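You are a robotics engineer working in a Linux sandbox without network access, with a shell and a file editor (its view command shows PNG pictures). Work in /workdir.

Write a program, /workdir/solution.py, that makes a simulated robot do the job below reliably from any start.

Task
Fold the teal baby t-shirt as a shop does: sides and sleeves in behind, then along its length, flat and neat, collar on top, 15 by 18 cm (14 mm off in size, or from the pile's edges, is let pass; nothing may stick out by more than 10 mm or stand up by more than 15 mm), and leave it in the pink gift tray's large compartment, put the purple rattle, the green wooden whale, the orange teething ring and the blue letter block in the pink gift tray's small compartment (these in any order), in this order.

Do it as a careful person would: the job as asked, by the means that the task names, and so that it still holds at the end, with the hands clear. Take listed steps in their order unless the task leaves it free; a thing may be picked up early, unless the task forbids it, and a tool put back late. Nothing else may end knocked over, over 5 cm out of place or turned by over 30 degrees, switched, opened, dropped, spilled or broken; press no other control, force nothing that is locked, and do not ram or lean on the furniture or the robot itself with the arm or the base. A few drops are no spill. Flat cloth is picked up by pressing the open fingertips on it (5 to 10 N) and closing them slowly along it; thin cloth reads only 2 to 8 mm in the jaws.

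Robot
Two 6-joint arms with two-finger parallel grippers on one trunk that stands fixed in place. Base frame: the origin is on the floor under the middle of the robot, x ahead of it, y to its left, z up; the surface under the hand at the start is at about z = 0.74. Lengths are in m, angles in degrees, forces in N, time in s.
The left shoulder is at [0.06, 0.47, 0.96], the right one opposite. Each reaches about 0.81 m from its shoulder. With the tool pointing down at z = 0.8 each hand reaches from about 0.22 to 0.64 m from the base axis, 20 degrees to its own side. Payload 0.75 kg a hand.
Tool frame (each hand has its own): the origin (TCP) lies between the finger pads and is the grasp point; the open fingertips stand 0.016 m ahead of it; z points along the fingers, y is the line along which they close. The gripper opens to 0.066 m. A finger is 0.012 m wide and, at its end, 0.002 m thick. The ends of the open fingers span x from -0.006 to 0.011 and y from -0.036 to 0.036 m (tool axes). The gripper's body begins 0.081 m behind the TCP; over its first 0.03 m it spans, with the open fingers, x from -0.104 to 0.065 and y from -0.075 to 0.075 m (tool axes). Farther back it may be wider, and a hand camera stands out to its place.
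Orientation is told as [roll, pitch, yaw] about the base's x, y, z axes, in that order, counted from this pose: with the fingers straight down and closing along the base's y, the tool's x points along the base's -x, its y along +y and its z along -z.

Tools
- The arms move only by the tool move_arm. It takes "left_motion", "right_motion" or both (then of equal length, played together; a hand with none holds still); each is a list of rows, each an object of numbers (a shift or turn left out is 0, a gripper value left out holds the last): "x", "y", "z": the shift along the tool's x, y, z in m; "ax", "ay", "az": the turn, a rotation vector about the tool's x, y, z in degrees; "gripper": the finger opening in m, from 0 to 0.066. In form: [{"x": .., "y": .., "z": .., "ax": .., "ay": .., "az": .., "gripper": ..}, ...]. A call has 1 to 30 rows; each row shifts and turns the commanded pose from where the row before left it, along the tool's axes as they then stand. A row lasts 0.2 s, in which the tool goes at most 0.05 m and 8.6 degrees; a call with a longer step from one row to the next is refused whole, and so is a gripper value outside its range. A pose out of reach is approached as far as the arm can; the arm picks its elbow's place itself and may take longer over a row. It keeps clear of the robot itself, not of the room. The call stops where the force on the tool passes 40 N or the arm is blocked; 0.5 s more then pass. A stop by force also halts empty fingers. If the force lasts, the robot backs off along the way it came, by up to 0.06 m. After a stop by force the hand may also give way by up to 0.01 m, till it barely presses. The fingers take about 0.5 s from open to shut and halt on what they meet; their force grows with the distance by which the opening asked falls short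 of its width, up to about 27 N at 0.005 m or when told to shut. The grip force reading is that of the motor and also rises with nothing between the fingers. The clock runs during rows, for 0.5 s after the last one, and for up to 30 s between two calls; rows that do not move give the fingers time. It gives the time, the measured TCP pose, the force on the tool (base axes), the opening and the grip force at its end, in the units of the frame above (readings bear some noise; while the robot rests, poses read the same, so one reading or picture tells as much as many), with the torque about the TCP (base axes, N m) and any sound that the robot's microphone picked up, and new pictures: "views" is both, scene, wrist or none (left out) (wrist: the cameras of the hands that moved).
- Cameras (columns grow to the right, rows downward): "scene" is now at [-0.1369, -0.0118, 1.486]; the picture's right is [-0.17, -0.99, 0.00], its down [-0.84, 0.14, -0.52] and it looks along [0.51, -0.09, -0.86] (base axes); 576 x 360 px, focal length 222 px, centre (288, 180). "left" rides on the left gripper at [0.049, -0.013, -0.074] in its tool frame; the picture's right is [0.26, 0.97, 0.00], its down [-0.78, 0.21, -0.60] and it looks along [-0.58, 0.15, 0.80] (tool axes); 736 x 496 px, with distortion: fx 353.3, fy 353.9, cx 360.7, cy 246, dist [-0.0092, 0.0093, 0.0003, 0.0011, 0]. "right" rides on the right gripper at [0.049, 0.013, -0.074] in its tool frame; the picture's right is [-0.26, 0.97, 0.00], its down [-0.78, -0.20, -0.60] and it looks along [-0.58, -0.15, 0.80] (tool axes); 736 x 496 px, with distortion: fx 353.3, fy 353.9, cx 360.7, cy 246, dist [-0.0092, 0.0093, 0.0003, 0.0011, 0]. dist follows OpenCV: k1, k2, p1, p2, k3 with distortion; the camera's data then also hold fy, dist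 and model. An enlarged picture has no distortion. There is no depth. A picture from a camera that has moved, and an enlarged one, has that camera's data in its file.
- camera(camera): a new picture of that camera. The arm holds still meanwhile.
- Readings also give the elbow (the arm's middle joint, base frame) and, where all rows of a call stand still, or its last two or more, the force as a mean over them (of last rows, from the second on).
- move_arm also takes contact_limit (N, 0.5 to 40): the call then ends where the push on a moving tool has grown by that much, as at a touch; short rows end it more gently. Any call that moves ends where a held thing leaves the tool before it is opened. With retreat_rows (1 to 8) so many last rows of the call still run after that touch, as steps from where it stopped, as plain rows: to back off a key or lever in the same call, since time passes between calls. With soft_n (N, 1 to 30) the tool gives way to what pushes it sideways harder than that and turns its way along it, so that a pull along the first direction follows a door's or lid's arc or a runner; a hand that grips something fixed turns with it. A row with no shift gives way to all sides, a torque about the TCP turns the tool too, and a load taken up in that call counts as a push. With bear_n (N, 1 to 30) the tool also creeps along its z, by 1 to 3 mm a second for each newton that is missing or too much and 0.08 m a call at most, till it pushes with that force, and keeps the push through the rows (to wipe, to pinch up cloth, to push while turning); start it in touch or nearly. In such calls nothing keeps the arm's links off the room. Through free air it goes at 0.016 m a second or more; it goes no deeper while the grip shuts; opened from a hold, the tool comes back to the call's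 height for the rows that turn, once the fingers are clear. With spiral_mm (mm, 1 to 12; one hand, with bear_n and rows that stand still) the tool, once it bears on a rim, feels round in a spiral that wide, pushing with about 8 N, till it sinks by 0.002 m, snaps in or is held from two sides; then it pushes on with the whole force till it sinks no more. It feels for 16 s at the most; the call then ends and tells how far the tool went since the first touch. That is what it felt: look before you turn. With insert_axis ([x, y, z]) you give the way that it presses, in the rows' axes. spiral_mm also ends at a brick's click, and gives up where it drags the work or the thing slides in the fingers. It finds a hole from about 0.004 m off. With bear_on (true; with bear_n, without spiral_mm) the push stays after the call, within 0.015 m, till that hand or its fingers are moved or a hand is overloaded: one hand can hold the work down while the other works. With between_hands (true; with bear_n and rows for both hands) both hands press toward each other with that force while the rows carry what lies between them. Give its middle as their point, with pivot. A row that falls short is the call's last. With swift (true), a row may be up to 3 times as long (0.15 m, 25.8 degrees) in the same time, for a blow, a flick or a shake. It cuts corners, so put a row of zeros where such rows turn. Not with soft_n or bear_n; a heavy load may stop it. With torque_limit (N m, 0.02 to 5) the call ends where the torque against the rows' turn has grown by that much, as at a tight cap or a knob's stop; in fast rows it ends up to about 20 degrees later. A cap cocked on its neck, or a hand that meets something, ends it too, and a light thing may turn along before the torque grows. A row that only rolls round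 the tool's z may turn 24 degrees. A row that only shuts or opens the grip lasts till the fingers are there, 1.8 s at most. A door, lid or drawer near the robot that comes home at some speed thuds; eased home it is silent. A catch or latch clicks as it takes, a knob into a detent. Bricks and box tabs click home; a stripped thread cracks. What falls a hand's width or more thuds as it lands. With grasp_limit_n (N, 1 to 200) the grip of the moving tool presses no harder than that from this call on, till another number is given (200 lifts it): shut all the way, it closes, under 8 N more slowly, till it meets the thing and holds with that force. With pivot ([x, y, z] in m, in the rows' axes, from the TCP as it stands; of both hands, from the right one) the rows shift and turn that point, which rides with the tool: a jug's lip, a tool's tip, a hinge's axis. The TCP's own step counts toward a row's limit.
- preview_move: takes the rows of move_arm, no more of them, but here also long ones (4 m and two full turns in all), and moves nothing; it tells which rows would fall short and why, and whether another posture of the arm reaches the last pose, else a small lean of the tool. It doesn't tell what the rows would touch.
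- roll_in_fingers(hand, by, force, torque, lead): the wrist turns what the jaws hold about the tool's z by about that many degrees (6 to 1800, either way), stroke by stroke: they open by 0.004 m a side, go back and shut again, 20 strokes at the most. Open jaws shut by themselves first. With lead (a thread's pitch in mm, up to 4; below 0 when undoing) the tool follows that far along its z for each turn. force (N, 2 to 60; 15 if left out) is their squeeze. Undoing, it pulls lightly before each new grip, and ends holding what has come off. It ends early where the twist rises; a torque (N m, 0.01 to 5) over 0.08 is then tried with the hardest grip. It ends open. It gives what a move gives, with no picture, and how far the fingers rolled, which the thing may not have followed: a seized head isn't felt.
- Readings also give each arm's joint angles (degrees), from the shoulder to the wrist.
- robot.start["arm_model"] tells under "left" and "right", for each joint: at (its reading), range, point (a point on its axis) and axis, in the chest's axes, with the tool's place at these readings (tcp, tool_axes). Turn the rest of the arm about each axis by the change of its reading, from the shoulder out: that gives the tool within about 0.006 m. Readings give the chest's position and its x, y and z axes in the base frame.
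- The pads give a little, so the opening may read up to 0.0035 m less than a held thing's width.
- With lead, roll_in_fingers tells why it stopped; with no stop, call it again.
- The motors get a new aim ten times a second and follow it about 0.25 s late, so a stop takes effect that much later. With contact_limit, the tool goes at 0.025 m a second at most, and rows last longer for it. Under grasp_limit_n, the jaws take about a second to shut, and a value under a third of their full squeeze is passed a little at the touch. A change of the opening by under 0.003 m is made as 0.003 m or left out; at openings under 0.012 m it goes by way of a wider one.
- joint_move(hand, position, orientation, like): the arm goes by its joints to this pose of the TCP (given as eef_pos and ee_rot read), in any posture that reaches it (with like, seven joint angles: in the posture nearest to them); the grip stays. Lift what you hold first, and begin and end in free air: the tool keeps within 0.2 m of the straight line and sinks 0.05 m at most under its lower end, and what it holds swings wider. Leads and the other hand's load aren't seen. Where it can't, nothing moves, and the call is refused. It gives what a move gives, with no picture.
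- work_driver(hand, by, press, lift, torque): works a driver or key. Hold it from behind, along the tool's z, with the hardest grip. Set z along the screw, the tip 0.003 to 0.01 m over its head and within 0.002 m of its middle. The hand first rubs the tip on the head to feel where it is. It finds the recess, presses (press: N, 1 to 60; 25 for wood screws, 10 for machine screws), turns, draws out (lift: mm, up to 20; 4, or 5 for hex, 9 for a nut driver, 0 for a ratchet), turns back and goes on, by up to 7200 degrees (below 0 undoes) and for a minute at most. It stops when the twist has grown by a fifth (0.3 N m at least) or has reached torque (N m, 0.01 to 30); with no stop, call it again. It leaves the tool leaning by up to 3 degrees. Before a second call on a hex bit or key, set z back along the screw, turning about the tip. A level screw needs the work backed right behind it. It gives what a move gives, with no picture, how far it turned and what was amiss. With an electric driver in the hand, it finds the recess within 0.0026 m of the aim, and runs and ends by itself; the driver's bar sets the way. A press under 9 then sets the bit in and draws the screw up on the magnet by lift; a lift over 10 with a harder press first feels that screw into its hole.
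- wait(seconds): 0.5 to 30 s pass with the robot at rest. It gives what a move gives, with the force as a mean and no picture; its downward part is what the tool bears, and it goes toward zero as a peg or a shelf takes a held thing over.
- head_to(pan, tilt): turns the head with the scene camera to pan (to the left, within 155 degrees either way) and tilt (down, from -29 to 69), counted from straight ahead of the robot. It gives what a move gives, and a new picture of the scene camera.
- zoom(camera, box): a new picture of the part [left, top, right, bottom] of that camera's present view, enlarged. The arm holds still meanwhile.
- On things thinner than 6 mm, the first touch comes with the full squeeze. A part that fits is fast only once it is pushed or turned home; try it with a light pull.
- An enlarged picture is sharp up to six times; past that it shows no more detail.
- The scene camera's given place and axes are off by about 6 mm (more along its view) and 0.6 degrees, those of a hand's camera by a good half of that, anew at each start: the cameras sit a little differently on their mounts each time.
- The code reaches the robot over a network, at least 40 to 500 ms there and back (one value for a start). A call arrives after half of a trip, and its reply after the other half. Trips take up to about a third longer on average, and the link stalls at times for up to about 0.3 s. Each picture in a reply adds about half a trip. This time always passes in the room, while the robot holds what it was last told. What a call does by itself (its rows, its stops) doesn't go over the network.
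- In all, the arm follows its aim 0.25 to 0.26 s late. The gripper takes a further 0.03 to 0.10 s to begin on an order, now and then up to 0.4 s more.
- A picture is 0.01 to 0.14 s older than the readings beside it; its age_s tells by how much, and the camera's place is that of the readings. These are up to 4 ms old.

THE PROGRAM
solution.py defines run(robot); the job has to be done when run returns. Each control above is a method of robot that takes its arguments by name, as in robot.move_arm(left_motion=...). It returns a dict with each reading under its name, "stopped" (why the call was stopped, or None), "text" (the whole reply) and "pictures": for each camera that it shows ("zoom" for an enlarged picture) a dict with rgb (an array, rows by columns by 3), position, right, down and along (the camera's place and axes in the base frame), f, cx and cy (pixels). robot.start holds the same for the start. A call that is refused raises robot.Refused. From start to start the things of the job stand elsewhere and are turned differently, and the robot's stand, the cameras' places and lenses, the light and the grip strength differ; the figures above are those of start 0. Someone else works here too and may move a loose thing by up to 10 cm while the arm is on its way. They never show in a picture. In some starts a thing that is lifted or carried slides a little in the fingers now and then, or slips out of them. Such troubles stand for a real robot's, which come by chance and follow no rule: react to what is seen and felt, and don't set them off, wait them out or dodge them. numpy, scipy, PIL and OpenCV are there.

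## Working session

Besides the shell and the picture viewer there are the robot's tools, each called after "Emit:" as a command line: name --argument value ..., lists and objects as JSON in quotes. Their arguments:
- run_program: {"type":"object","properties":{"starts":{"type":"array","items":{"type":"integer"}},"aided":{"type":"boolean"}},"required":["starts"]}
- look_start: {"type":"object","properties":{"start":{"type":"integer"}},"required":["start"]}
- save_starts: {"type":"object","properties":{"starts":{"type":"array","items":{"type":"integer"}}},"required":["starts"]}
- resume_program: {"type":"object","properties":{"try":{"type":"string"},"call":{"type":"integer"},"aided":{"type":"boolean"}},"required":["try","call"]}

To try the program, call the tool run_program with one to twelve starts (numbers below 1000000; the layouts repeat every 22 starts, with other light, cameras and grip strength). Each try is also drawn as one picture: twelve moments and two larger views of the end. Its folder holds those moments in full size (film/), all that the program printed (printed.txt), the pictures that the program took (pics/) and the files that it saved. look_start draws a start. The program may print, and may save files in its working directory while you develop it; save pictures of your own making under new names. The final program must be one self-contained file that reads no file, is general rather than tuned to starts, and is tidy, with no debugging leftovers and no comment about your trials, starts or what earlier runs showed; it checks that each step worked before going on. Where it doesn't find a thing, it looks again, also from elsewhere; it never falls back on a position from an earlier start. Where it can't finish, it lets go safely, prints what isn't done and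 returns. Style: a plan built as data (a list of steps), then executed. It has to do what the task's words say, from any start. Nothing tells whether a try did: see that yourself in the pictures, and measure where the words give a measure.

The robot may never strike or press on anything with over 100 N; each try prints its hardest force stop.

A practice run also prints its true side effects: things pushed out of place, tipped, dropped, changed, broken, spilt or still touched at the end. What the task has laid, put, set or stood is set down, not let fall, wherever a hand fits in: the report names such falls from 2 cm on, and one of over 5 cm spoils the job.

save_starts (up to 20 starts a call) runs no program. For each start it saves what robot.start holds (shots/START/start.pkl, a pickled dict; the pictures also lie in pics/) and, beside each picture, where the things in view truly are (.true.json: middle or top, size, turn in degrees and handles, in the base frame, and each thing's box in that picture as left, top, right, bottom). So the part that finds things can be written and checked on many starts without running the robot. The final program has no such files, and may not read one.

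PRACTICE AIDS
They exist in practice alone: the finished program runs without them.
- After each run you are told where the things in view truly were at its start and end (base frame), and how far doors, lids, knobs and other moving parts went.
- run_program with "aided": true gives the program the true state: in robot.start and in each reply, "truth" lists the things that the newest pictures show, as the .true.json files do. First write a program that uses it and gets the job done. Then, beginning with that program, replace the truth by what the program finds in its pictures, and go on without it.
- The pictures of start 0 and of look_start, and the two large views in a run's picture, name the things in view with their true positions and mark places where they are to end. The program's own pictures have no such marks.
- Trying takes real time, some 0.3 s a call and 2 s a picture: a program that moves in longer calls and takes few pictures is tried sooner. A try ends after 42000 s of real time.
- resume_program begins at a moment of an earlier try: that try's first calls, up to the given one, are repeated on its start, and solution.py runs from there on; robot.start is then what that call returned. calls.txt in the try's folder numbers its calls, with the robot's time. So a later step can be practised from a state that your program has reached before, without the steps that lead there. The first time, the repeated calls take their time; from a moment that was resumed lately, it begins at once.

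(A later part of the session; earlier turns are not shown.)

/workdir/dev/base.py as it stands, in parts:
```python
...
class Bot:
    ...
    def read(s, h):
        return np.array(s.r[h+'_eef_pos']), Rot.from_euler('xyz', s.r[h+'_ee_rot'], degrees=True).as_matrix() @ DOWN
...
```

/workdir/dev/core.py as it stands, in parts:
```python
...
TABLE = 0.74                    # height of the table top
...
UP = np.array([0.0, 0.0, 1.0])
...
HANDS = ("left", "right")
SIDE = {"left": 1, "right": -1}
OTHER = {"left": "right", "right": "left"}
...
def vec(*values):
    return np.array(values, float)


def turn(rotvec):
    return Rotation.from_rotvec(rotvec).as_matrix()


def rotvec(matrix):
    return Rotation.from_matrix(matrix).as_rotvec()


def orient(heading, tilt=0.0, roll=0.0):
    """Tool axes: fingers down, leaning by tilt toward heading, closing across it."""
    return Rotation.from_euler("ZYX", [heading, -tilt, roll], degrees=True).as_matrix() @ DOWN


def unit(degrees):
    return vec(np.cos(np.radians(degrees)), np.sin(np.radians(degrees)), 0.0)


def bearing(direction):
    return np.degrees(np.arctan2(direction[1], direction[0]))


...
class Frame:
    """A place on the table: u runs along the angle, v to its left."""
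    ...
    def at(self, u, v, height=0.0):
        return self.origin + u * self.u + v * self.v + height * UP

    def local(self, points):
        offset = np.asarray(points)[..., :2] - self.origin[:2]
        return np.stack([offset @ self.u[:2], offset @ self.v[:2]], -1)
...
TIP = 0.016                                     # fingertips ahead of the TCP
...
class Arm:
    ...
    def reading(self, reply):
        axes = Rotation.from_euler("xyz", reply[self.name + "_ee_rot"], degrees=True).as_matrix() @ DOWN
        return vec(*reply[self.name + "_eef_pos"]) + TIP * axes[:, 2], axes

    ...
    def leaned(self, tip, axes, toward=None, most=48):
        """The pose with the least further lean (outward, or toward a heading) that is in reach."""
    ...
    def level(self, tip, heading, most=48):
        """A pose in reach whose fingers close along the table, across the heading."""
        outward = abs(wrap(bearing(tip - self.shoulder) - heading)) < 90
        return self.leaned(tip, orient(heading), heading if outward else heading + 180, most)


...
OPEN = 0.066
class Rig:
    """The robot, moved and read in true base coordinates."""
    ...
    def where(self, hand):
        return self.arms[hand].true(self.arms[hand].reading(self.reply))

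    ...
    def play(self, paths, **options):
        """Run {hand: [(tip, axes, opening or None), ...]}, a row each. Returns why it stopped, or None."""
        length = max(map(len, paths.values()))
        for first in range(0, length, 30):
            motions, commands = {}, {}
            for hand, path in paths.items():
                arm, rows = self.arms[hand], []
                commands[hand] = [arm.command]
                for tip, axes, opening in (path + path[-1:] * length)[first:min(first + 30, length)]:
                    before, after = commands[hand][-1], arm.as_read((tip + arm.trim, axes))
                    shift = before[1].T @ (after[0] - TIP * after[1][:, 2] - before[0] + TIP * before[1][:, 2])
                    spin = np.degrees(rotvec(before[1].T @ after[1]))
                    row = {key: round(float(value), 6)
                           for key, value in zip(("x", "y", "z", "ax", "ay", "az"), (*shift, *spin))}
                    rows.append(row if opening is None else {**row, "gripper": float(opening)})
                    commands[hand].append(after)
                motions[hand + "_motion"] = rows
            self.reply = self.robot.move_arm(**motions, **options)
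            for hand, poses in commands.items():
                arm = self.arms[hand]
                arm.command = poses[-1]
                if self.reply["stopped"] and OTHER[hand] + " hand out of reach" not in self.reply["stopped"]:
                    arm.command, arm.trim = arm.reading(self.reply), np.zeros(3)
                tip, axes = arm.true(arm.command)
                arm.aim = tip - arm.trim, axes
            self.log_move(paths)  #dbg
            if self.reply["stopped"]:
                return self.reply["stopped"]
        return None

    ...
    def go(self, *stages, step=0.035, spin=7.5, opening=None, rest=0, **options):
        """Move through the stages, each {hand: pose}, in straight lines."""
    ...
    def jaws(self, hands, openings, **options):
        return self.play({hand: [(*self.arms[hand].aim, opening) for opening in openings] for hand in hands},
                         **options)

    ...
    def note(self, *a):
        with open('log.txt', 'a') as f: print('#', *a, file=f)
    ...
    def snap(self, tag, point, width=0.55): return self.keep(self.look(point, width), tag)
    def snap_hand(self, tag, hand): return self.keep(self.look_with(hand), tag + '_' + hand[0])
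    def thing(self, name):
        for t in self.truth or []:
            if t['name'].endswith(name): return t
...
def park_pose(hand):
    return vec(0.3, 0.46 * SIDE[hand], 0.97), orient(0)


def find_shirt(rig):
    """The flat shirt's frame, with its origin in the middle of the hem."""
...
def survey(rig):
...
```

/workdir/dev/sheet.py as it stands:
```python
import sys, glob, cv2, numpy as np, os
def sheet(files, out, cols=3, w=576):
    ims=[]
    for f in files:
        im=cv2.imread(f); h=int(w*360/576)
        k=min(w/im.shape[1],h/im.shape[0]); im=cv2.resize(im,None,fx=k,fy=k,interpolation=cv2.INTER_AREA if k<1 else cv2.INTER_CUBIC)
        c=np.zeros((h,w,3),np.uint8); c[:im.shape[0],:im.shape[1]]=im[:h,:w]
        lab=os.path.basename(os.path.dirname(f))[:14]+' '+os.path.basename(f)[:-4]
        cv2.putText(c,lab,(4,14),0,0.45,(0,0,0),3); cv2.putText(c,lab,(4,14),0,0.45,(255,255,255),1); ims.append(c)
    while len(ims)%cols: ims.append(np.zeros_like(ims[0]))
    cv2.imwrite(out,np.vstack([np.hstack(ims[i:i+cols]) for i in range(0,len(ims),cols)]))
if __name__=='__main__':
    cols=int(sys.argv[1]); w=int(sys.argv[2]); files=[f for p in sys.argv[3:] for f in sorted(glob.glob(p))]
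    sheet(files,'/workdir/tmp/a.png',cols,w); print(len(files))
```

View /workdir/start0/pics/000_scene.png

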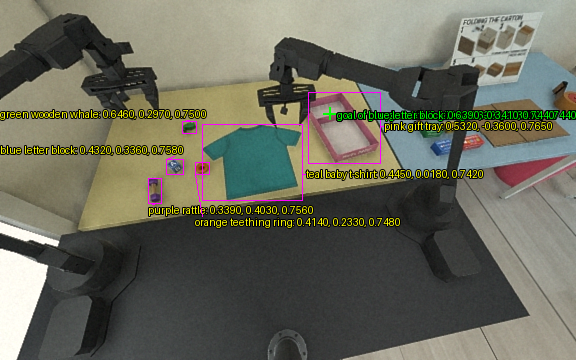

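```bash
cd /workdir && ls runs/007_start66 && cat runs/007_start66/log.txt | cut -c1-260 | tail -32; python3 dev/sheet.py 4 480 'runs/007_start66/d*.jpg'
```

```text
calls.txt
d001_hover_l.jpg
d002_hover_r.jpg
d003_press_l.jpg
d004_press_r.jpg
d005_shut_l.jpg
d006_shut_r.jpg
d007_pinched.jpg
d008_mid.jpg
d009_mid_l.jpg
d010_mid_r.jpg
d011_end.jpg
d012_end_l.jpg
d013_end_r.jpg
d014_open_l.jpg
d015_open_r.jpg
d016_done.jpg
film
film.png
log.txt
pics
printed.txt
solution.py
trace.pkl
views.pkl
survey    w3 t3.9 | l [300 459 972] e[ 0 -1  2] r[0 0 0] F[5 0 3] o66.0 g0 | r [ 298 -459  971] e[-2  1  1] r[0 0 0] F[6 1 2] o66.0 g0 
survey    w5 t6.4 | l [276 188 930] e[-6  2  0] r[0 0 0] F[-4  6 -1] o66.0 g0 
survey    w7 t8.6 | l [291  -1 868] e[ 0  2 -2] r[0 0 0] F[-4 12 -1] o66.0 g0 
survey    w9 t10.6 | l [407  90 831] e[ 0 -1  1] r[0 0 0] F[ 3 -3  3] o66.0 g0 
survey    w11 t13.3 | l [460 196 841] e[-2  1 -9] r[1 1 0] F[11 -8 -3] o66.0 g0 
survey    w13 t15.6 | l [429   4 848] e[-2  1 -2] r[1 1 0] F[-7  9  2] o66.0 g0 
survey    w15 t18.9 | l [302 457 970] e[ 2 -3  0] r[-1  0  0] F[6 0 0] o66.0 g0 
survey    w17 t21.1 | r [ 296 -199  932] e[-4 -6  2] r[0 0 0] F[-4 -5  0] o66.0 g0 
survey    w19 t23.3 | r [291  -3 873] e[0 0 3] r[0 0 0] F[ -4 -10  -1] o66.0 g0 
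survey    w20 t25.2 | r [414 -89 832] e[-1 -1  2] r[0 0 0] F[-5 -7  1] o66.0 g0 
survey    w22 t27.9 | r [ 477 -185  839] e[ -3   0 -11] r[0 1 0] F[ 9  6 -3] o66.0 g0 
survey    w24 t30.2 | r [426   1 854] e[-5 -2  4] r[0 0 0] F[-6 -8  2] o66.0 g0 
survey    w27 t33.5 | r [ 301 -460  965] e[ 1  0 -5] r[1 0 0] F[ 4  0 -1] o66.0 g0 
# calib Frame(0.2634, 0.0078, 2.3) [1.   1.   1.   1.   0.99 0.96 1.   1.   1.   1.   0.95 1.  ] [74, 74, 71, 75, 75, 71, 74, 76, 72, 72, 76, 74] 
  [-2.2  4.2  1.9  0.6 -0.2 -0.1] [ 0.3  0.   0.3 -2.1 -1.  -1.3 -4.   2.1  3.4  0.   0.1 -0. ] [-0.7  0.1  0.2  0.6  2.   2.3 -1.   1.1  1.8 -0.4  0.5  0. ]
pinch     w33 t40.2 | l [489 205 771] e[-1 -1  1] r[0 0 0] F[-7  5  3] o30.9 g0 | r [268 134 772] e[-1  1  2] r[0 0 0] F[ -4 -14   2] o30.9 g0 
pinch     w34 t41.4 | l [491 204 756] e[ 1 -2  4] r[0 0 0] F[-2  1  3] o30.9 g0 | r [270 137 758] e[1 4 6] r[ 1 -1  0] F[0 2 3] o30.9 g0 
settle    w37 t42.1 | l [491 204 755] e[ 1 -1  3] r[0 0 0] F[ 2 -1  2] o30.9 g0 | r [267 128 744] e[-1 -5 -8] r[-1  0  0] F[ 4 19 -1] o30.9 g0 
settle    w46 t43.2 | l [489 206 753] e[-1  1  1] r[0 0 0] F[ 4 -4  0] o30.9 g0 | r [270 135 755] e[2 2 3] r[ 0 -1  0] F[ -5 -16   2] o30.9 g0 
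settle    w49 t44.0 | r [269 131 746] e[ 0 -3 -6] r[-1  0  0] F[ 4 12 -3] o30.9 g0 
pinch     w69 t46.0 | l [494 203 743] e[ 4 -2 15] r[-1 -1  0] F[-4  3 16] o30.6 g0 | r [272 139 744] e[ 3  5 16] r[ 1 -1  0] F[-3 -9 12] o31.2 g0 
pinch     w90 t47.9 | l [504 193 743] e[ 5  1 15] r[-1 -1  0] F[-9  7 16] o5.4 g5 | r [277 135 744] e[-3 12 16] r[ 2 -1  1] F[ 4 15 10] o3.3 g7 
fold_side w104 t49.5 | l [486 205 757] e[-2 -2 -9] r[0 1 0] F[10 -8 -5] o4.5 g3 | r [270 135 760] e[4 0 2] r[0 0 0] F[ -5 -16   2] o3.3 g7 
fold_side w129 t51.9 | l [490  93 846] e[-2  1  0] r[0 0 0] F[-10   8  -1] o4.2 g3 | r [270  80 778] e[  2  -3 -16] r[-1  0  0] F[ 2  4 -4] o3.3 g6 
fold_side w165 t54.8 | l [500 -24 755] e[3 1 3] r[0 0 1] F[ 5 -5  1] o3.0 g25 | r [271  29 747] e[ 1 -1 -5] r[-1  0 -1] F[ 0  3 -1] o3.3 g7 
fold_side w187 t56.7 | l [498 -24 753] e[1 1 1] r[0 0 0] F[-8  9  2] o24.0 g0 | r [271  29 747] e[ 0 -2 -5] r[-1  0  0] F[ 1  3 -1] o24.0 g0 
fold_side w200 t58.3 | l [496 -21 794] e[ -1   4 -18] r[1 1 0] F[ 6 -6 -4] o24.0 g0 | r [270  25 796] e[  0  -5 -16] r[-1  0  0] F[ 0  2 -5] o24.0 g0 
fold_side w203 t61.8 | l [301 460 970] e[1 0 0] r[-1  0  0] F[ 6 -1  1] o24.0 g0 | r [ 297 -461  964] e[-3 -1 -6] r[1 1 0] F[ 2  0 -4] o24.0 g0 
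# {'name': 'teal baby t-shirt', 'centre': [0.433, -0.008, 0.745], 'corners': [[0.261, -0.119, 0.742], [0.533, -0.173, 0.742], [0.598, 0.088, 0.746], [0.249, 0.062, 0.748]], 'top_z': 0.768, 'own_corners': [[0.261, -0.119, 0.742], [0.262, 0.033, 0.758], [0.509, 
16
```

View /workdir/tmp/a.png

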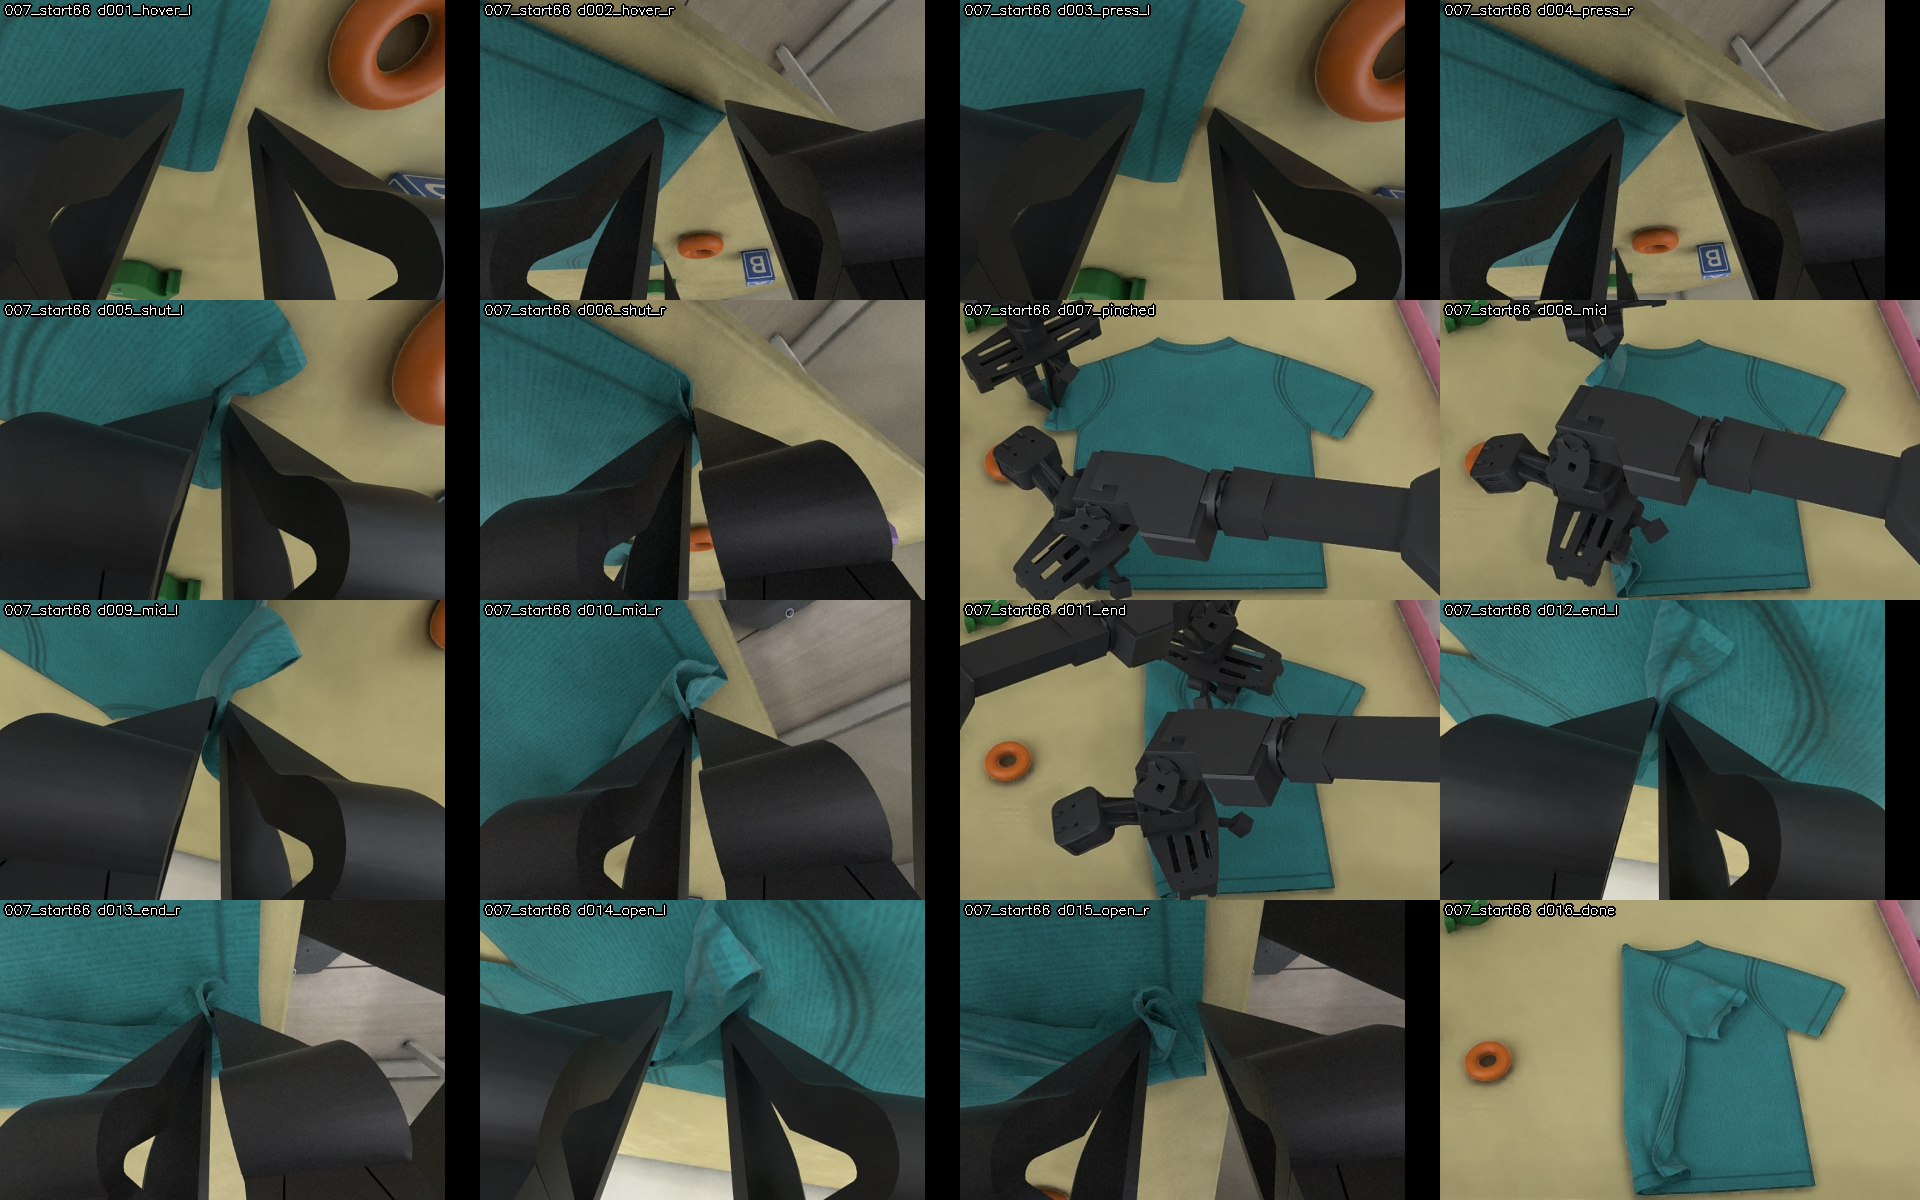

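```bash
cd /workdir && python3 - <<'EOF'
import re
s = open('dev/core.py').read()
s = s.replace('''                if self.reply["stopped"] and OTHER[hand] + " hand out of reach" not in self.reply["stopped"]:
                    arm.command, arm.trim = arm.reading(self.reply), np.zeros(3)
''', '''                if self.reply["stopped"] or hand + " hand out of reach" in self.reply["text"]:
                    arm.command, arm.trim = arm.reading(self.reply), np.zeros(3)
''')
open('dev/core.py','w').write(s)
EOF
cat > dev/e4.py <<'EOF'

def rows_to(arm, poses):
    rows, before = [], arm.command
    for after in poses:
        shift = before[1].T @ (after[0] - TIP * after[1][:, 2] - before[0] + TIP * before[1][:, 2])
        spin = np.degrees(rotvec(before[1].T @ after[1]))
        rows.append({k: round(float(v), 6) for k, v in zip(("x", "y", "z", "ax", "ay", "az"), (*shift, *spin))})
        before = after
    return rows

def run(robot):
    rig = Rig(robot)
    rig.go({'left': park_pose('left'), 'right': (vec(0.36, 0.0, 0.86), orient(0))}, step=0.04)
    arm = rig.arms['right']; first = True
    for heading in (-45, -25, 0, 25, 45, 90):
        out = []
        for tilt in (0, 15, 30):
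            lo, hi = 0.19, 0.35
            for _ in range(6):
                x = (lo + hi) / 2
                R = orient(heading, tilt)
                r = robot.preview_move(right_motion=rows_to(arm, [(vec(0.35, 0.0, 0.76), R), (vec(x, 0.0, 0.732), R)]))
                bad = 'short' in r['text'] and 'body' in r['text']
                if first or (bad and first is None): rig.note(r['text'][:500]); first = None if first else False
                lo, hi = (x, hi) if bad else (lo, x)
            out.append(round(hi, 3))
        rig.note(heading, out)
    rig.go({'left': (vec(0.36, 0.12, 0.86), orient(-90, 30)), 'right': (vec(0.36, -0.12, 0.86), orient(90, 30))}, step=0.04)
    for tilt in (15, 22, 30, 38):
        lo, hi = 0.0, 0.12
        for _ in range(6):
            y = (lo + hi) / 2
            r = robot.preview_move(**{h + '_motion': rows_to(rig.arms[h], [(vec(0.3, 0.12 * SIDE[h], 0.8), orient(-90 * SIDE[h], tilt)), (vec(0.3, y * SIDE[h], 0.76), orient(-90 * SIDE[h], tilt))]) for h in HANDS})
            bad = 'short by' in r['text']
            lo, hi = (y, hi) if bad else (lo, y)
            if bad: txt = r['text'][:300]
        rig.note('two', tilt, round(hi, 3), txt)
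EOF
cat dev/core.py dev/e4.py > solution.py
```

```text
(no output)
```

Emit:
run_program --starts '[0]' --aided true

```text
start 0: the program ran to its end; ended at 48 s after 134 calls; force stops 0; side effects: none; picture: runs/008_start0/film.png
truly, at the start (base frame, m): pink gift tray's large compartment top [0.474, -0.369, 0.744], turned -80.0 degrees; teal baby t-shirt middle [0.445, 0.018, 0.742], its own corners (two of the hem, then the upper outer ends) [[0.269, -0.125, 0.742], [0.256, 0.143, 0.745], [0.522, 0.231, 0.743], [0.542, -0.187, 0.743]], the middle of its top edge [0.605, 0.026, 0.742], 100% lying open; purple rattle middle [0.339, 0.403, 0.756], turned 14.0 degrees; pink gift tray's small compartment top [0.639, -0.341, 0.744], turned -80.0 degrees; green wooden whale middle [0.646, 0.297, 0.75], turned -63.0 degrees; orange teething ring middle [0.414, 0.233, 0.748], turned 60.0 degrees; blue letter block middle [0.432, 0.336, 0.758], turned -48.0 degrees; pink gift tray middle [0.532, -0.36, 0.765], turned -80.0 degrees
truly, at the end (base frame, m): pink gift tray's large compartment top [0.474, -0.369, 0.744], turned -80.0 degrees; teal baby t-shirt middle [0.445, 0.018, 0.742], its own corners (two of the hem, then the upper outer ends) [[0.269, -0.125, 0.742], [0.256, 0.143, 0.745], [0.522, 0.231, 0.743], [0.542, -0.187, 0.743]], the middle of its top edge [0.605, 0.026, 0.742], 100% lying open; purple rattle middle [0.339, 0.403, 0.756], turned 14.0 degrees; green wooden whale middle [0.646, 0.297, 0.75], turned -63.0 degrees; orange teething ring middle [0.414, 0.233, 0.748], turned 60.0 degrees; blue letter block middle [0.432, 0.336, 0.758], turned -48.0 degrees; pink gift tray middle [0.532, -0.36, 0.765], turned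 -80.0 degrees
```

```bash
cd /workdir && cat runs/008_start0/log.txt | cut -c1-500
```

```text
run       w1 t2.3 | l [303 460 973] e[3 0 3] r[-1  0  0] F[ 7 -1  3] o65.9 g0 | r [362   0 862] e[2 0 2] r[0 0 0] F[1 1 1] o65.9 g0 
# every row is in reach
# right hand would fall short: row 2 (row 2: the arm would meet the robot's body; short by 0.01 m and 0.0 degrees; no clear posture reaches the last pose from here; it does with the tool turned by [-11.0, 11.0, 0.0] degrees about the base axes)
# -45 [0.237, 0.258, 0.278]
# -25 [0.223, 0.247, 0.268]
# 0 [0.232, 0.258, 0.278]
# 25 [0.232, 0.258, 0.275]
# 45 [0.237, 0.258, 0.278]
# 90 [0.25, 0.25, 0.25]
run       w26 t40.3 | l [358 123 859] e[-2  3 -1] r[0 0 0] F[-5  5  2] o65.9 g0 | r [ 361 -119  856] e[ 1  1 -4] r[0 0 0] F[ 6  6 -4] o65.9 g0 
# two 15 0.03 left hand would fall short: row 2 (row 2: the arm would meet the other arm; short by 0.017 m and 0.0 degrees; another posture of the arm reaches the last pose)
right hand would fall short: row 2 (row 2: the arm would meet the other arm; short by 0.01 m and 0.0 degrees; another posture of the arm rea
# two 22 0.021 left hand would fall short: row 2 (row 2: the arm would meet the other arm; short by 0.005 m and 0.0 degrees; another posture of the arm reaches the last pose)
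# two 30 0.002 left hand would fall short: row 2 (row 2: the arm would meet the other arm; short by 0.005 m and 0.0 degrees; another posture of the arm reaches the last pose)
# two 38 0.002 left hand would fall short: row 2 (row 2: the arm would meet the other arm; short by 0.005 m and 0.0 degrees; another posture of the arm reaches the last pose)
```

```bash
cd /workdir && cat > dev/cloth.py <<'EOF'


# ------------------------------------------------------------ cloth moves

def radial(rig, hand, tip):
    return unit(bearing(tip - rig.arms[hand].shoulder))


def lower(rig, poses, heights, opening=None):
    """Bring the hands down over their poses in stages, trimming away what they miss sideways."""
    hands = list(poses)
    rig.go({hand: rig.arms[hand].leaned(tip + 0.075 * UP, axes) for hand, (tip, axes) in poses.items()},
           {hand: rig.arms[hand].leaned(tip + heights[0] * UP, axes) for hand, (tip, axes) in poses.items()},
           opening=opening)
    for height in heights[1:] + heights[-1:]:
        for hand in hands:
            arm = rig.arms[hand]
            arm.trim = np.clip(arm.trim + 0.8 * (arm.aim[0] - rig.where(hand)[0]) * (1, 1, 0), -0.012, 0.012)
        if height != heights[-1] or rig.arms[hands[0]].aim[0][2] > poses[hands[0]][0][2] + height + 0.003:
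            rig.go({hand: (tip + height * UP, axes) for hand, (tip, axes) in poses.items()}, step=0.01)


def press(rig, poses, depth):
    """Press the fingertips down; a loaded arm gives outward, so the aim is drawn in."""
    rig.go({hand: (tip - depth * UP - 0.3 * (depth + 0.003) * radial(rig, hand, tip), axes)
            for hand, (tip, axes) in poses.items()}, step=0.007, rest=2)


def withdraw(rig, hands):
    for hand in hands:
        rig.arms[hand].trim = np.zeros(3)
    rig.go({hand: rig.arms[hand].leaned(rig.arms[hand].aim[0] * (1, 1, 0) + (TABLE + 0.09) * UP, rig.arms[hand].aim[1])
            for hand in hands}, step=0.02)
    rig.go({hand: park_pose(hand) for hand in hands}, step=0.04, opening=OPEN)


def slide(rig, frame, goal, spots):
    """Press the open hands on the cloth at {hand: (u, v, height)} and slide it from its frame to the goal."""
    def poses(at):
        return {hand: rig.arms[hand].level(at.at(*spot), at.angle - 45 * SIDE[hand]) for hand, spot in spots.items()}
    start, end = poses(frame), poses(goal)
    lower(rig, start, [0.035, 0.015], OPEN)
    press(rig, start, 0.005)
    offsets = {hand: rig.where(hand)[0] - start[hand][0] for hand in spots}
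    rig.go({hand: (rig.arms[hand].aim[0] + end[hand][0] - start[hand][0], end[hand][1]) for hand in spots},
           step=0.012, spin=3)
    misses = {hand: (end[hand][0] + offsets[hand] - rig.where(hand)[0]) * (1, 1, 0) for hand in spots}
    rig.go({hand: (rig.arms[hand].aim[0] + misses[hand], end[hand][1]) for hand in spots}, step=0.012)
    withdraw(rig, list(spots))


def pinch(rig, grasps, depth, gap, force):
    """Pinch up an edge with each hand, {hand: (point on the crease, outward direction, tool axes)}."""
    width = depth + gap
    poses = {hand: (point + out * width / 2, axes) for hand, (point, out, axes) in grasps.items()}
    lower(rig, poses, [0.04, 0.024, 0.012], width)
    press(rig, poses, force)
    for h in grasps: rig.snap_hand('press', h)  #dbg
    rows = int(width / 0.004) + 1
    rig.play({hand: [(rig.arms[hand].aim[0] - out * width / 2 * k / rows, axes, width * (1 - k / rows))
                     for k in range(1, rows + 1)] for hand, (point, out, axes) in grasps.items()})
    for h in grasps: rig.snap_hand('shut', h)  #dbg
    return all(rig.opening(hand) > 0.0008 for hand in grasps)


def rolled(axes, out, degrees):
    """The axes turned so that the finger on the outward side stands lower."""
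    return turn(np.radians(degrees) * np.cross(UP, out)) @ axes


def carry_over(rig, starts, ends, apex, rows=18):
    """Take pinched cloth along arches, from the start poses to the end poses."""
    paths = {}
    for hand in starts:
        (first, axes), (last, end_axes) = starts[hand], ends[hand]
        rise, path = apex * np.linalg.norm(last - first) / 2, []
        for k in np.linspace(0, 1, rows + 1)[1:]:
            share = (1 - np.cos(np.pi * k)) / 2
            tip = first + (last - first) * share + UP * (rise * np.sin(np.pi * k) + 0.008 * (1 - k))
            path.append((*rig.arms[hand].leaned(tip, axes @ turn(rotvec(axes.T @ end_axes) * share)), None))
        paths[hand] = path
        rig.arms[hand].trim = np.zeros(3)
    rig.go({hand: path[0][:2] for hand, path in paths.items()}, step=0.015)
    rig.play({hand: path[1:] for hand, path in paths.items()})
EOF
cat > dev/e5.py <<'EOF'

def start_no(): return int(os.getcwd().split('start')[-1])

def fold_side(rig, shirt, hand, P, fold=0.076, under=0.006):
    s = SIDE[hand]; other = OTHER[hand]; a = shirt.angle; C = shirt.at(0.17, 0)
    grasps, ends = {}, {}
    for h, (u, v), skew in ((hand, (0.229, 0.197), 32), (other, (P['hu'], 0.1356), P['hh'])):
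        arm = rig.arms[h]
        out = unit(a + s * (90 + skew))
        point = shirt.at(u, s * v) - out * P['depth']
        pu, pv = shirt.local(point)
        goal = shirt.at(pu, s * (2 * fold + 0.007) - pv, under + 0.006)
        ends[h] = arm.level(goal, a - s * skew)
        if h == hand:
            tilt = np.degrees(np.arccos(-ends[h][1][2, 2]))
            axes = orient(a + s * skew, min(tilt, P['ctilt']))
        else:
            axes = arm.level(point + 0.01 * out + 0.01 * UP, a + s * skew)[1] if skew > 10 else arm.leaned(point + 0.01 * out, orient(a + s * skew))[1]
            tilt = np.degrees(np.arccos(-axes[2, 2]))
            if skew > 10: ends[h] = arm.leaned(goal, orient(a - s * skew, min(tilt, 20)))
        grasps[h] = point, out, rolled(axes, out, P['roll'])
        rig.note(h, np.round(point, 3), np.round(goal, 3), 'tilts', round(np.degrees(np.arccos(-axes[2, 2]))), round(np.degrees(np.arccos(-ends[h][1][2, 2]))))
    ok = pinch(rig, grasps, P['depth'], P['gap'], P['press'])
    rig.snap('pinched', C)
    carry_over(rig, {h: (g[0], g[2]) for h, g in grasps.items()}, ends, 0.7)
    rig.snap('end', C)
    for h in grasps: rig.snap_hand('end', h)
    rig.jaws(grasps, [0.012, 0.024, 0.024])
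    if P['sweep']:
        rig.go({h: (rig.arms[h].aim[0] + 0.035 * unit(a - s * (90 + (32 if h == hand else P['hh']))) + 0.004 * UP, rig.arms[h].aim[1]) for h in grasps}, step=0.01)
    for h in grasps: rig.snap_hand('open', h)
    withdraw(rig, HANDS)
    rig.snap('done', C); rig.note(rig.thing('shirt'))

def work_frame(s, ang=8, ys=0.005, x=0.29, hu=0.028):
    f = Frame(0, 0, s * ang)
    return Frame(x - f.at(hu, s * 0.125)[0], s * ys - f.at(0.24, 0)[1], s * ang)

def run(robot):
    rig = Rig(robot); k = start_no() // 22
    shirt = survey(rig)
    P = dict(depth=0.015, gap=0.007, press=0.012, hu=0.028, hh=25, roll=0, ctilt=20, sweep=0)
    P.update({1: {}, 2: dict(hh=0), 3: dict(hh=40, hu=0.012, depth=0.018), 4: dict(roll=6), 5: dict(sweep=1, ctilt=0), 6: dict(depth=0.022, sweep=1)}[k])
    goal = work_frame(1, hu=P['hu'])
    slide(rig, shirt, goal, {h: (0.17, 0.09 * SIDE[h], 0.004) for h in HANDS})
    shirt = find_shirt(rig); rig.note('goal', goal, 'got', shirt, rig.thing('shirt')['own_corners'])
    fold_side(rig, shirt, 'left', P)
EOF
cat dev/core.py dev/cloth.py dev/e5.py > solution.py; python3 -c "import ast;ast.parse(open('solution.py').read())"
```

```text
(no output)
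```

Emit:
run_program --starts '[22,44,66,88,110,132]' --aided true

```text
start 22: the program ran to its end; ended at 80 s after 56 calls; force stops 0; side effects: none; picture: runs/009_start22/film.png
truly, at the start (base frame, m): pink gift tray's large compartment top [0.474, -0.369, 0.744], turned -80.0 degrees; teal baby t-shirt middle [0.445, 0.018, 0.742], its own corners (two of the hem, then the upper outer ends) [[0.269, -0.125, 0.742], [0.256, 0.143, 0.745], [0.522, 0.231, 0.743], [0.542, -0.187, 0.743]], the middle of its top edge [0.605, 0.026, 0.742], 100% lying open; purple rattle middle [0.339, 0.403, 0.756], turned 14.0 degrees; pink gift tray's small compartment top [0.639, -0.341, 0.744], turned -80.0 degrees; green wooden whale middle [0.646, 0.297, 0.75], turned -63.0 degrees; orange teething ring middle [0.414, 0.233, 0.748], turned 60.0 degrees; blue letter block middle [0.432, 0.336, 0.758], turned -48.0 degrees; pink gift tray middle [0.532, -0.36, 0.765], turned -80.0 degrees
truly, at the end (base frame, m): pink gift tray's large compartment top [0.474, -0.369, 0.744], turned -80.0 degrees; teal baby t-shirt middle [0.455, -0.012, 0.744], its own corners (two of the hem, then the upper outer ends) [[0.29, -0.146, 0.742], [0.268, 0.05, 0.747], [0.537, -0.015, 0.762], [0.566, -0.184, 0.742]], the middle of its top edge [0.609, 0.032, 0.742], 81% lying open; purple rattle middle [0.339, 0.403, 0.756], turned 14.0 degrees; pink gift tray's small compartment top [0.639, -0.341, 0.744], turned -80.0 degrees; green wooden whale middle [0.646, 0.297, 0.75], turned -63.0 degrees; orange teething ring middle [0.414, 0.233, 0.748], turned 60.0 degrees; blue letter block middle [0.432, 0.336, 0.758], turned -48.0 degrees; pink gift tray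 middle [0.532, -0.36, 0.765], turned -80.0 degrees; blue marble box middle [0.34, -0.755, 0.758], turned -85.0 degrees; green puzzle box middle [0.44, -0.755, 0.758], turned -93.0 degrees; orange jacks box middle [0.54, -0.765, 0.755], turned -83.0 degrees

start 44: the program ran to its end; ended at 77 s after 56 calls; force stops 0; side effects: none; picture: runs/009_start44/film.png
truly, at the start (base frame, m): pink gift tray's large compartment top [0.475, -0.369, 0.744], turned -80.0 degrees; teal baby t-shirt middle [0.445, 0.018, 0.742], its own corners (two of the hem, then the upper outer ends) [[0.269, -0.125, 0.742], [0.256, 0.144, 0.745], [0.522, 0.231, 0.743], [0.542, -0.186, 0.743]], the middle of its top edge [0.605, 0.026, 0.742], 100% lying open; purple rattle middle [0.339, 0.403, 0.756], turned 14.0 degrees; pink gift tray's small compartment top [0.639, -0.341, 0.744], turned -80.0 degrees; green wooden whale middle [0.646, 0.297, 0.75], turned -63.0 degrees; orange teething ring middle [0.413, 0.234, 0.748], turned 60.0 degrees; blue letter block middle [0.432, 0.336, 0.758], turned -48.0 degrees; pink gift tray middle [0.532, -0.359, 0.765], turned -80.0 degrees
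truly, at the end (base frame, m): pink gift tray's large compartment top [0.475, -0.369, 0.744], turned -80.0 degrees; teal baby t-shirt middle [0.457, -0.015, 0.744], its own corners (two of the hem, then the upper outer ends) [[0.29, -0.147, 0.742], [0.271, 0.04, 0.747], [0.541, -0.025, 0.755], [0.566, -0.188, 0.742]], the middle of its top edge [0.612, 0.028, 0.742], 80% lying open; purple rattle middle [0.339, 0.403, 0.756], turned 14.0 degrees; pink gift tray's small compartment top [0.639, -0.341, 0.744], turned -80.0 degrees; green wooden whale middle [0.646, 0.297, 0.75], turned -63.0 degrees; orange teething ring middle [0.413, 0.234, 0.748], turned 60.0 degrees; blue letter block middle [0.432, 0.336, 0.758], turned -48.0 degrees; pink gift tray middle [0.532, -0.359, 0.765], turned -80.0 degrees; blue marble box middle [0.34, -0.755, 0.758], turned -85.0 degrees; green puzzle box middle [0.44, -0.755, 0.758], turned -93.0 degrees; orange jacks box middle [0.54, -0.765, 0.755], turned -83.0 degrees

start 66: the program ran to its end; ended at 77 s after 56 calls; force stops 0; side effects: none; picture: runs/009_start66/film.png
truly, at the start (base frame, m): pink gift tray's large compartment top [0.475, -0.369, 0.744], turned -80.0 degrees; teal baby t-shirt middle [0.445, 0.018, 0.742], its own corners (two of the hem, then the upper outer ends) [[0.269, -0.125, 0.742], [0.256, 0.144, 0.745], [0.522, 0.231, 0.743], [0.542, -0.186, 0.743]], the middle of its top edge [0.605, 0.026, 0.742], 100% lying open; purple rattle middle [0.339, 0.403, 0.756], turned 14.0 degrees; pink gift tray's small compartment top [0.639, -0.341, 0.744], turned -80.0 degrees; green wooden whale middle [0.646, 0.297, 0.75], turned -63.0 degrees; orange teething ring middle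 [0.413, 0.234, 0.748], turned 60.0 degrees; blue letter block middle [0.432, 0.336, 0.758], turned -48.0 degrees; pink gift tray middle [0.532, -0.359, 0.765], turned -80.0 degrees
truly, at the end (base frame, m): pink gift tray's large compartment top [0.475, -0.369, 0.744], turned -80.0 degrees; teal baby t-shirt middle [0.476, -0.021, 0.745], its own corners (two of the hem, then the upper outer ends) [[0.316, -0.157, 0.742], [0.303, 0.015, 0.757], [0.544, 0.03, 0.764], [0.59, -0.187, 0.742]], the middle of its top edge [0.631, 0.03, 0.742], 78% lying open; purple rattle middle [0.339, 0.403, 0.756], turned 14.0 degrees; pink gift tray's small compartment top [0.639, -0.341, 0.744], turned -80.0 degrees; green wooden whale middle [0.646, 0.297, 0.75], turned -63.0 degrees; orange teething ring middle [0.413, 0.234, 0.748], turned 60.0 degrees; blue letter block middle [0.432, 0.336, 0.758], turned -48.0 degrees; pink gift tray middle [0.532, -0.359, 0.765], turned -80.0 degrees; blue marble box middle [0.34, -0.755, 0.758], turned -85.0 degrees; green puzzle box middle [0.44, -0.755, 0.758], turned -93.0 degrees; orange jacks box middle [0.54, -0.765, 0.755], turned -83.0 degrees

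start 88: the program ran to its end; ended at 93 s after 56 calls; force stops 1, the hardest at 51 N; side effects: none; picture: runs/009_start88/film.png
truly, at the start (base frame, m): pink gift tray's large compartment top [0.474, -0.369, 0.744], turned -80.0 degrees; teal baby t-shirt middle [0.445, 0.018, 0.742], its own corners (two of the hem, then the upper outer ends) [[0.269, -0.125, 0.742], [0.256, 0.143, 0.745], [0.522, 0.231, 0.743], [0.542, -0.187, 0.743]], the middle of its top edge [0.605, 0.026, 0.742], 100% lying open; purple rattle middle [0.339, 0.403, 0.756], turned 14.0 degrees; pink gift tray's small compartment top [0.639, -0.341, 0.744], turned -80.0 degrees; green wooden whale middle [0.646, 0.297, 0.75], turned -63.0 degrees; orange teething ring middle [0.414, 0.233, 0.748], turned 60.0 degrees; blue letter block middle [0.432, 0.336, 0.758], turned -48.0 degrees
truly, at the end (base frame, m): pink gift tray's large compartment top [0.474, -0.369, 0.744], turned -80.0 degrees; teal baby t-shirt middle [0.453, 0.006, 0.742], its own corners (two of the hem, then the upper outer ends) [[0.29, -0.15, 0.742], [0.258, 0.113, 0.742], [0.513, 0.225, 0.743], [0.567, -0.189, 0.742]], the middle of its top edge [0.612, 0.027, 0.742], 100% lying open; purple rattle middle [0.339, 0.403, 0.756], turned 14.0 degrees; pink gift tray's small compartment top [0.639, -0.341, 0.744], turned -80.0 degrees; green wooden whale middle [0.646, 0.297, 0.75], turned -63.0 degrees; orange teething ring middle [0.414, 0.233, 0.748], turned 60.0 degrees; blue letter block middle [0.432, 0.336, 0.758], turned -48.0 degrees; pink gift tray middle [0.532, -0.36, 0.765], turned -80.0 degrees; blue marble box middle [0.34, -0.755, 0.758], turned -85.0 degrees; green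 puzzle box middle [0.44, -0.755, 0.758], turned -93.0 degrees; orange jacks box middle [0.54, -0.765, 0.755], turned -83.0 degrees

start 110: the program ran to its end; ended at 91 s after 57 calls; force stops 0; side effects: none; picture: runs/009_start110/film.png
truly, at the start (base frame, m): pink gift tray's large compartment top [0.475, -0.369, 0.744], turned -80.0 degrees; teal baby t-shirt middle [0.445, 0.018, 0.742], its own corners (two of the hem, then the upper outer ends) [[0.269, -0.125, 0.742], [0.256, 0.144, 0.745], [0.522, 0.231, 0.743], [0.542, -0.186, 0.743]], the middle of its top edge [0.605, 0.026, 0.742], 100% lying open; purple rattle middle [0.339, 0.403, 0.756], turned 14.0 degrees; pink gift tray's small compartment top [0.639, -0.341, 0.744], turned -80.0 degrees; green wooden whale middle [0.646, 0.297, 0.75], turned -63.0 degrees; orange teething ring middle [0.413, 0.234, 0.748], turned 60.0 degrees; blue letter block middle [0.432, 0.336, 0.758], turned -48.0 degrees; pink gift tray middle [0.532, -0.359, 0.765], turned -80.0 degrees
truly, at the end (base frame, m): pink gift tray's large compartment top [0.475, -0.369, 0.744], turned -80.0 degrees; teal baby t-shirt middle [0.45, -0.025, 0.744], its own corners (two of the hem, then the upper outer ends) [[0.294, -0.168, 0.742], [0.274, -0.002, 0.749], [0.535, -0.033, 0.756], [0.569, -0.188, 0.742]], the middle of its top edge [0.602, 0.03, 0.742], 79% lying open; purple rattle middle [0.339, 0.403, 0.756], turned 14.0 degrees; pink gift tray's small compartment top [0.639, -0.341, 0.744], turned -80.0 degrees; green wooden whale middle [0.646, 0.297, 0.75], turned -63.0 degrees; orange teething ring middle [0.413, 0.234, 0.748], turned 60.0 degrees; blue letter block middle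 [0.432, 0.336, 0.758], turned -48.0 degrees; pink gift tray middle [0.532, -0.359, 0.765], turned -80.0 degrees; blue marble box middle [0.34, -0.755, 0.758], turned -85.0 degrees; green puzzle box middle [0.44, -0.755, 0.758], turned -93.0 degrees; orange jacks box middle [0.54, -0.765, 0.755], turned -83.0 degrees

start 132: the program ran to its end; ended at 73 s after 57 calls; force stops 0; side effects: none; picture: runs/009_start132/film.png
truly, at the start (base frame, m): pink gift tray's large compartment top [0.474, -0.369, 0.744], turned -80.0 degrees; teal baby t-shirt middle [0.445, 0.018, 0.742], its own corners (two of the hem, then the upper outer ends) [[0.269, -0.125, 0.742], [0.256, 0.143, 0.745], [0.522, 0.231, 0.743], [0.542, -0.187, 0.743]], the middle of its top edge [0.605, 0.026, 0.742], 100% lying open; purple rattle middle [0.339, 0.403, 0.756], turned 14.0 degrees; pink gift tray's small compartment top [0.639, -0.341, 0.744], turned -80.0 degrees; green wooden whale middle [0.646, 0.297, 0.75], turned -63.0 degrees; orange teething ring middle [0.414, 0.233, 0.748], turned 60.0 degrees; blue letter block middle [0.432, 0.336, 0.758], turned -48.0 degrees; pink gift tray middle [0.532, -0.36, 0.765], turned -80.0 degrees
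truly, at the end (base frame, m): pink gift tray's large compartment top [0.474, -0.369, 0.744], turned -80.0 degrees; teal baby t-shirt middle [0.45, -0.034, 0.745], its own corners (two of the hem, then the upper outer ends) [[0.297, -0.18, 0.742], [0.282, 0.004, 0.771], [0.534, -0.038, 0.761], [0.573, -0.192, 0.742]], the middle of its top edge [0.6, 0.028, 0.742], 77% lying open; purple rattle middle [0.339, 0.403, 0.756], turned 14.0 degrees; pink gift tray's small compartment top [0.639, -0.341, 0.744], turned -80.0 degrees; green wooden whale middle [0.646, 0.297, 0.75], turned -63.0 degrees; orange teething ring middle [0.414, 0.233, 0.748], turned 60.0 degrees; blue letter block middle [0.432, 0.336, 0.758], turned -48.0 degrees; pink gift tray middle [0.532, -0.36, 0.765], turned -80.0 degrees; blue marble box middle [0.34, -0.755, 0.758], turned -85.0 degrees; green puzzle box middle [0.44, -0.755, 0.758], turned -93.0 degrees
```

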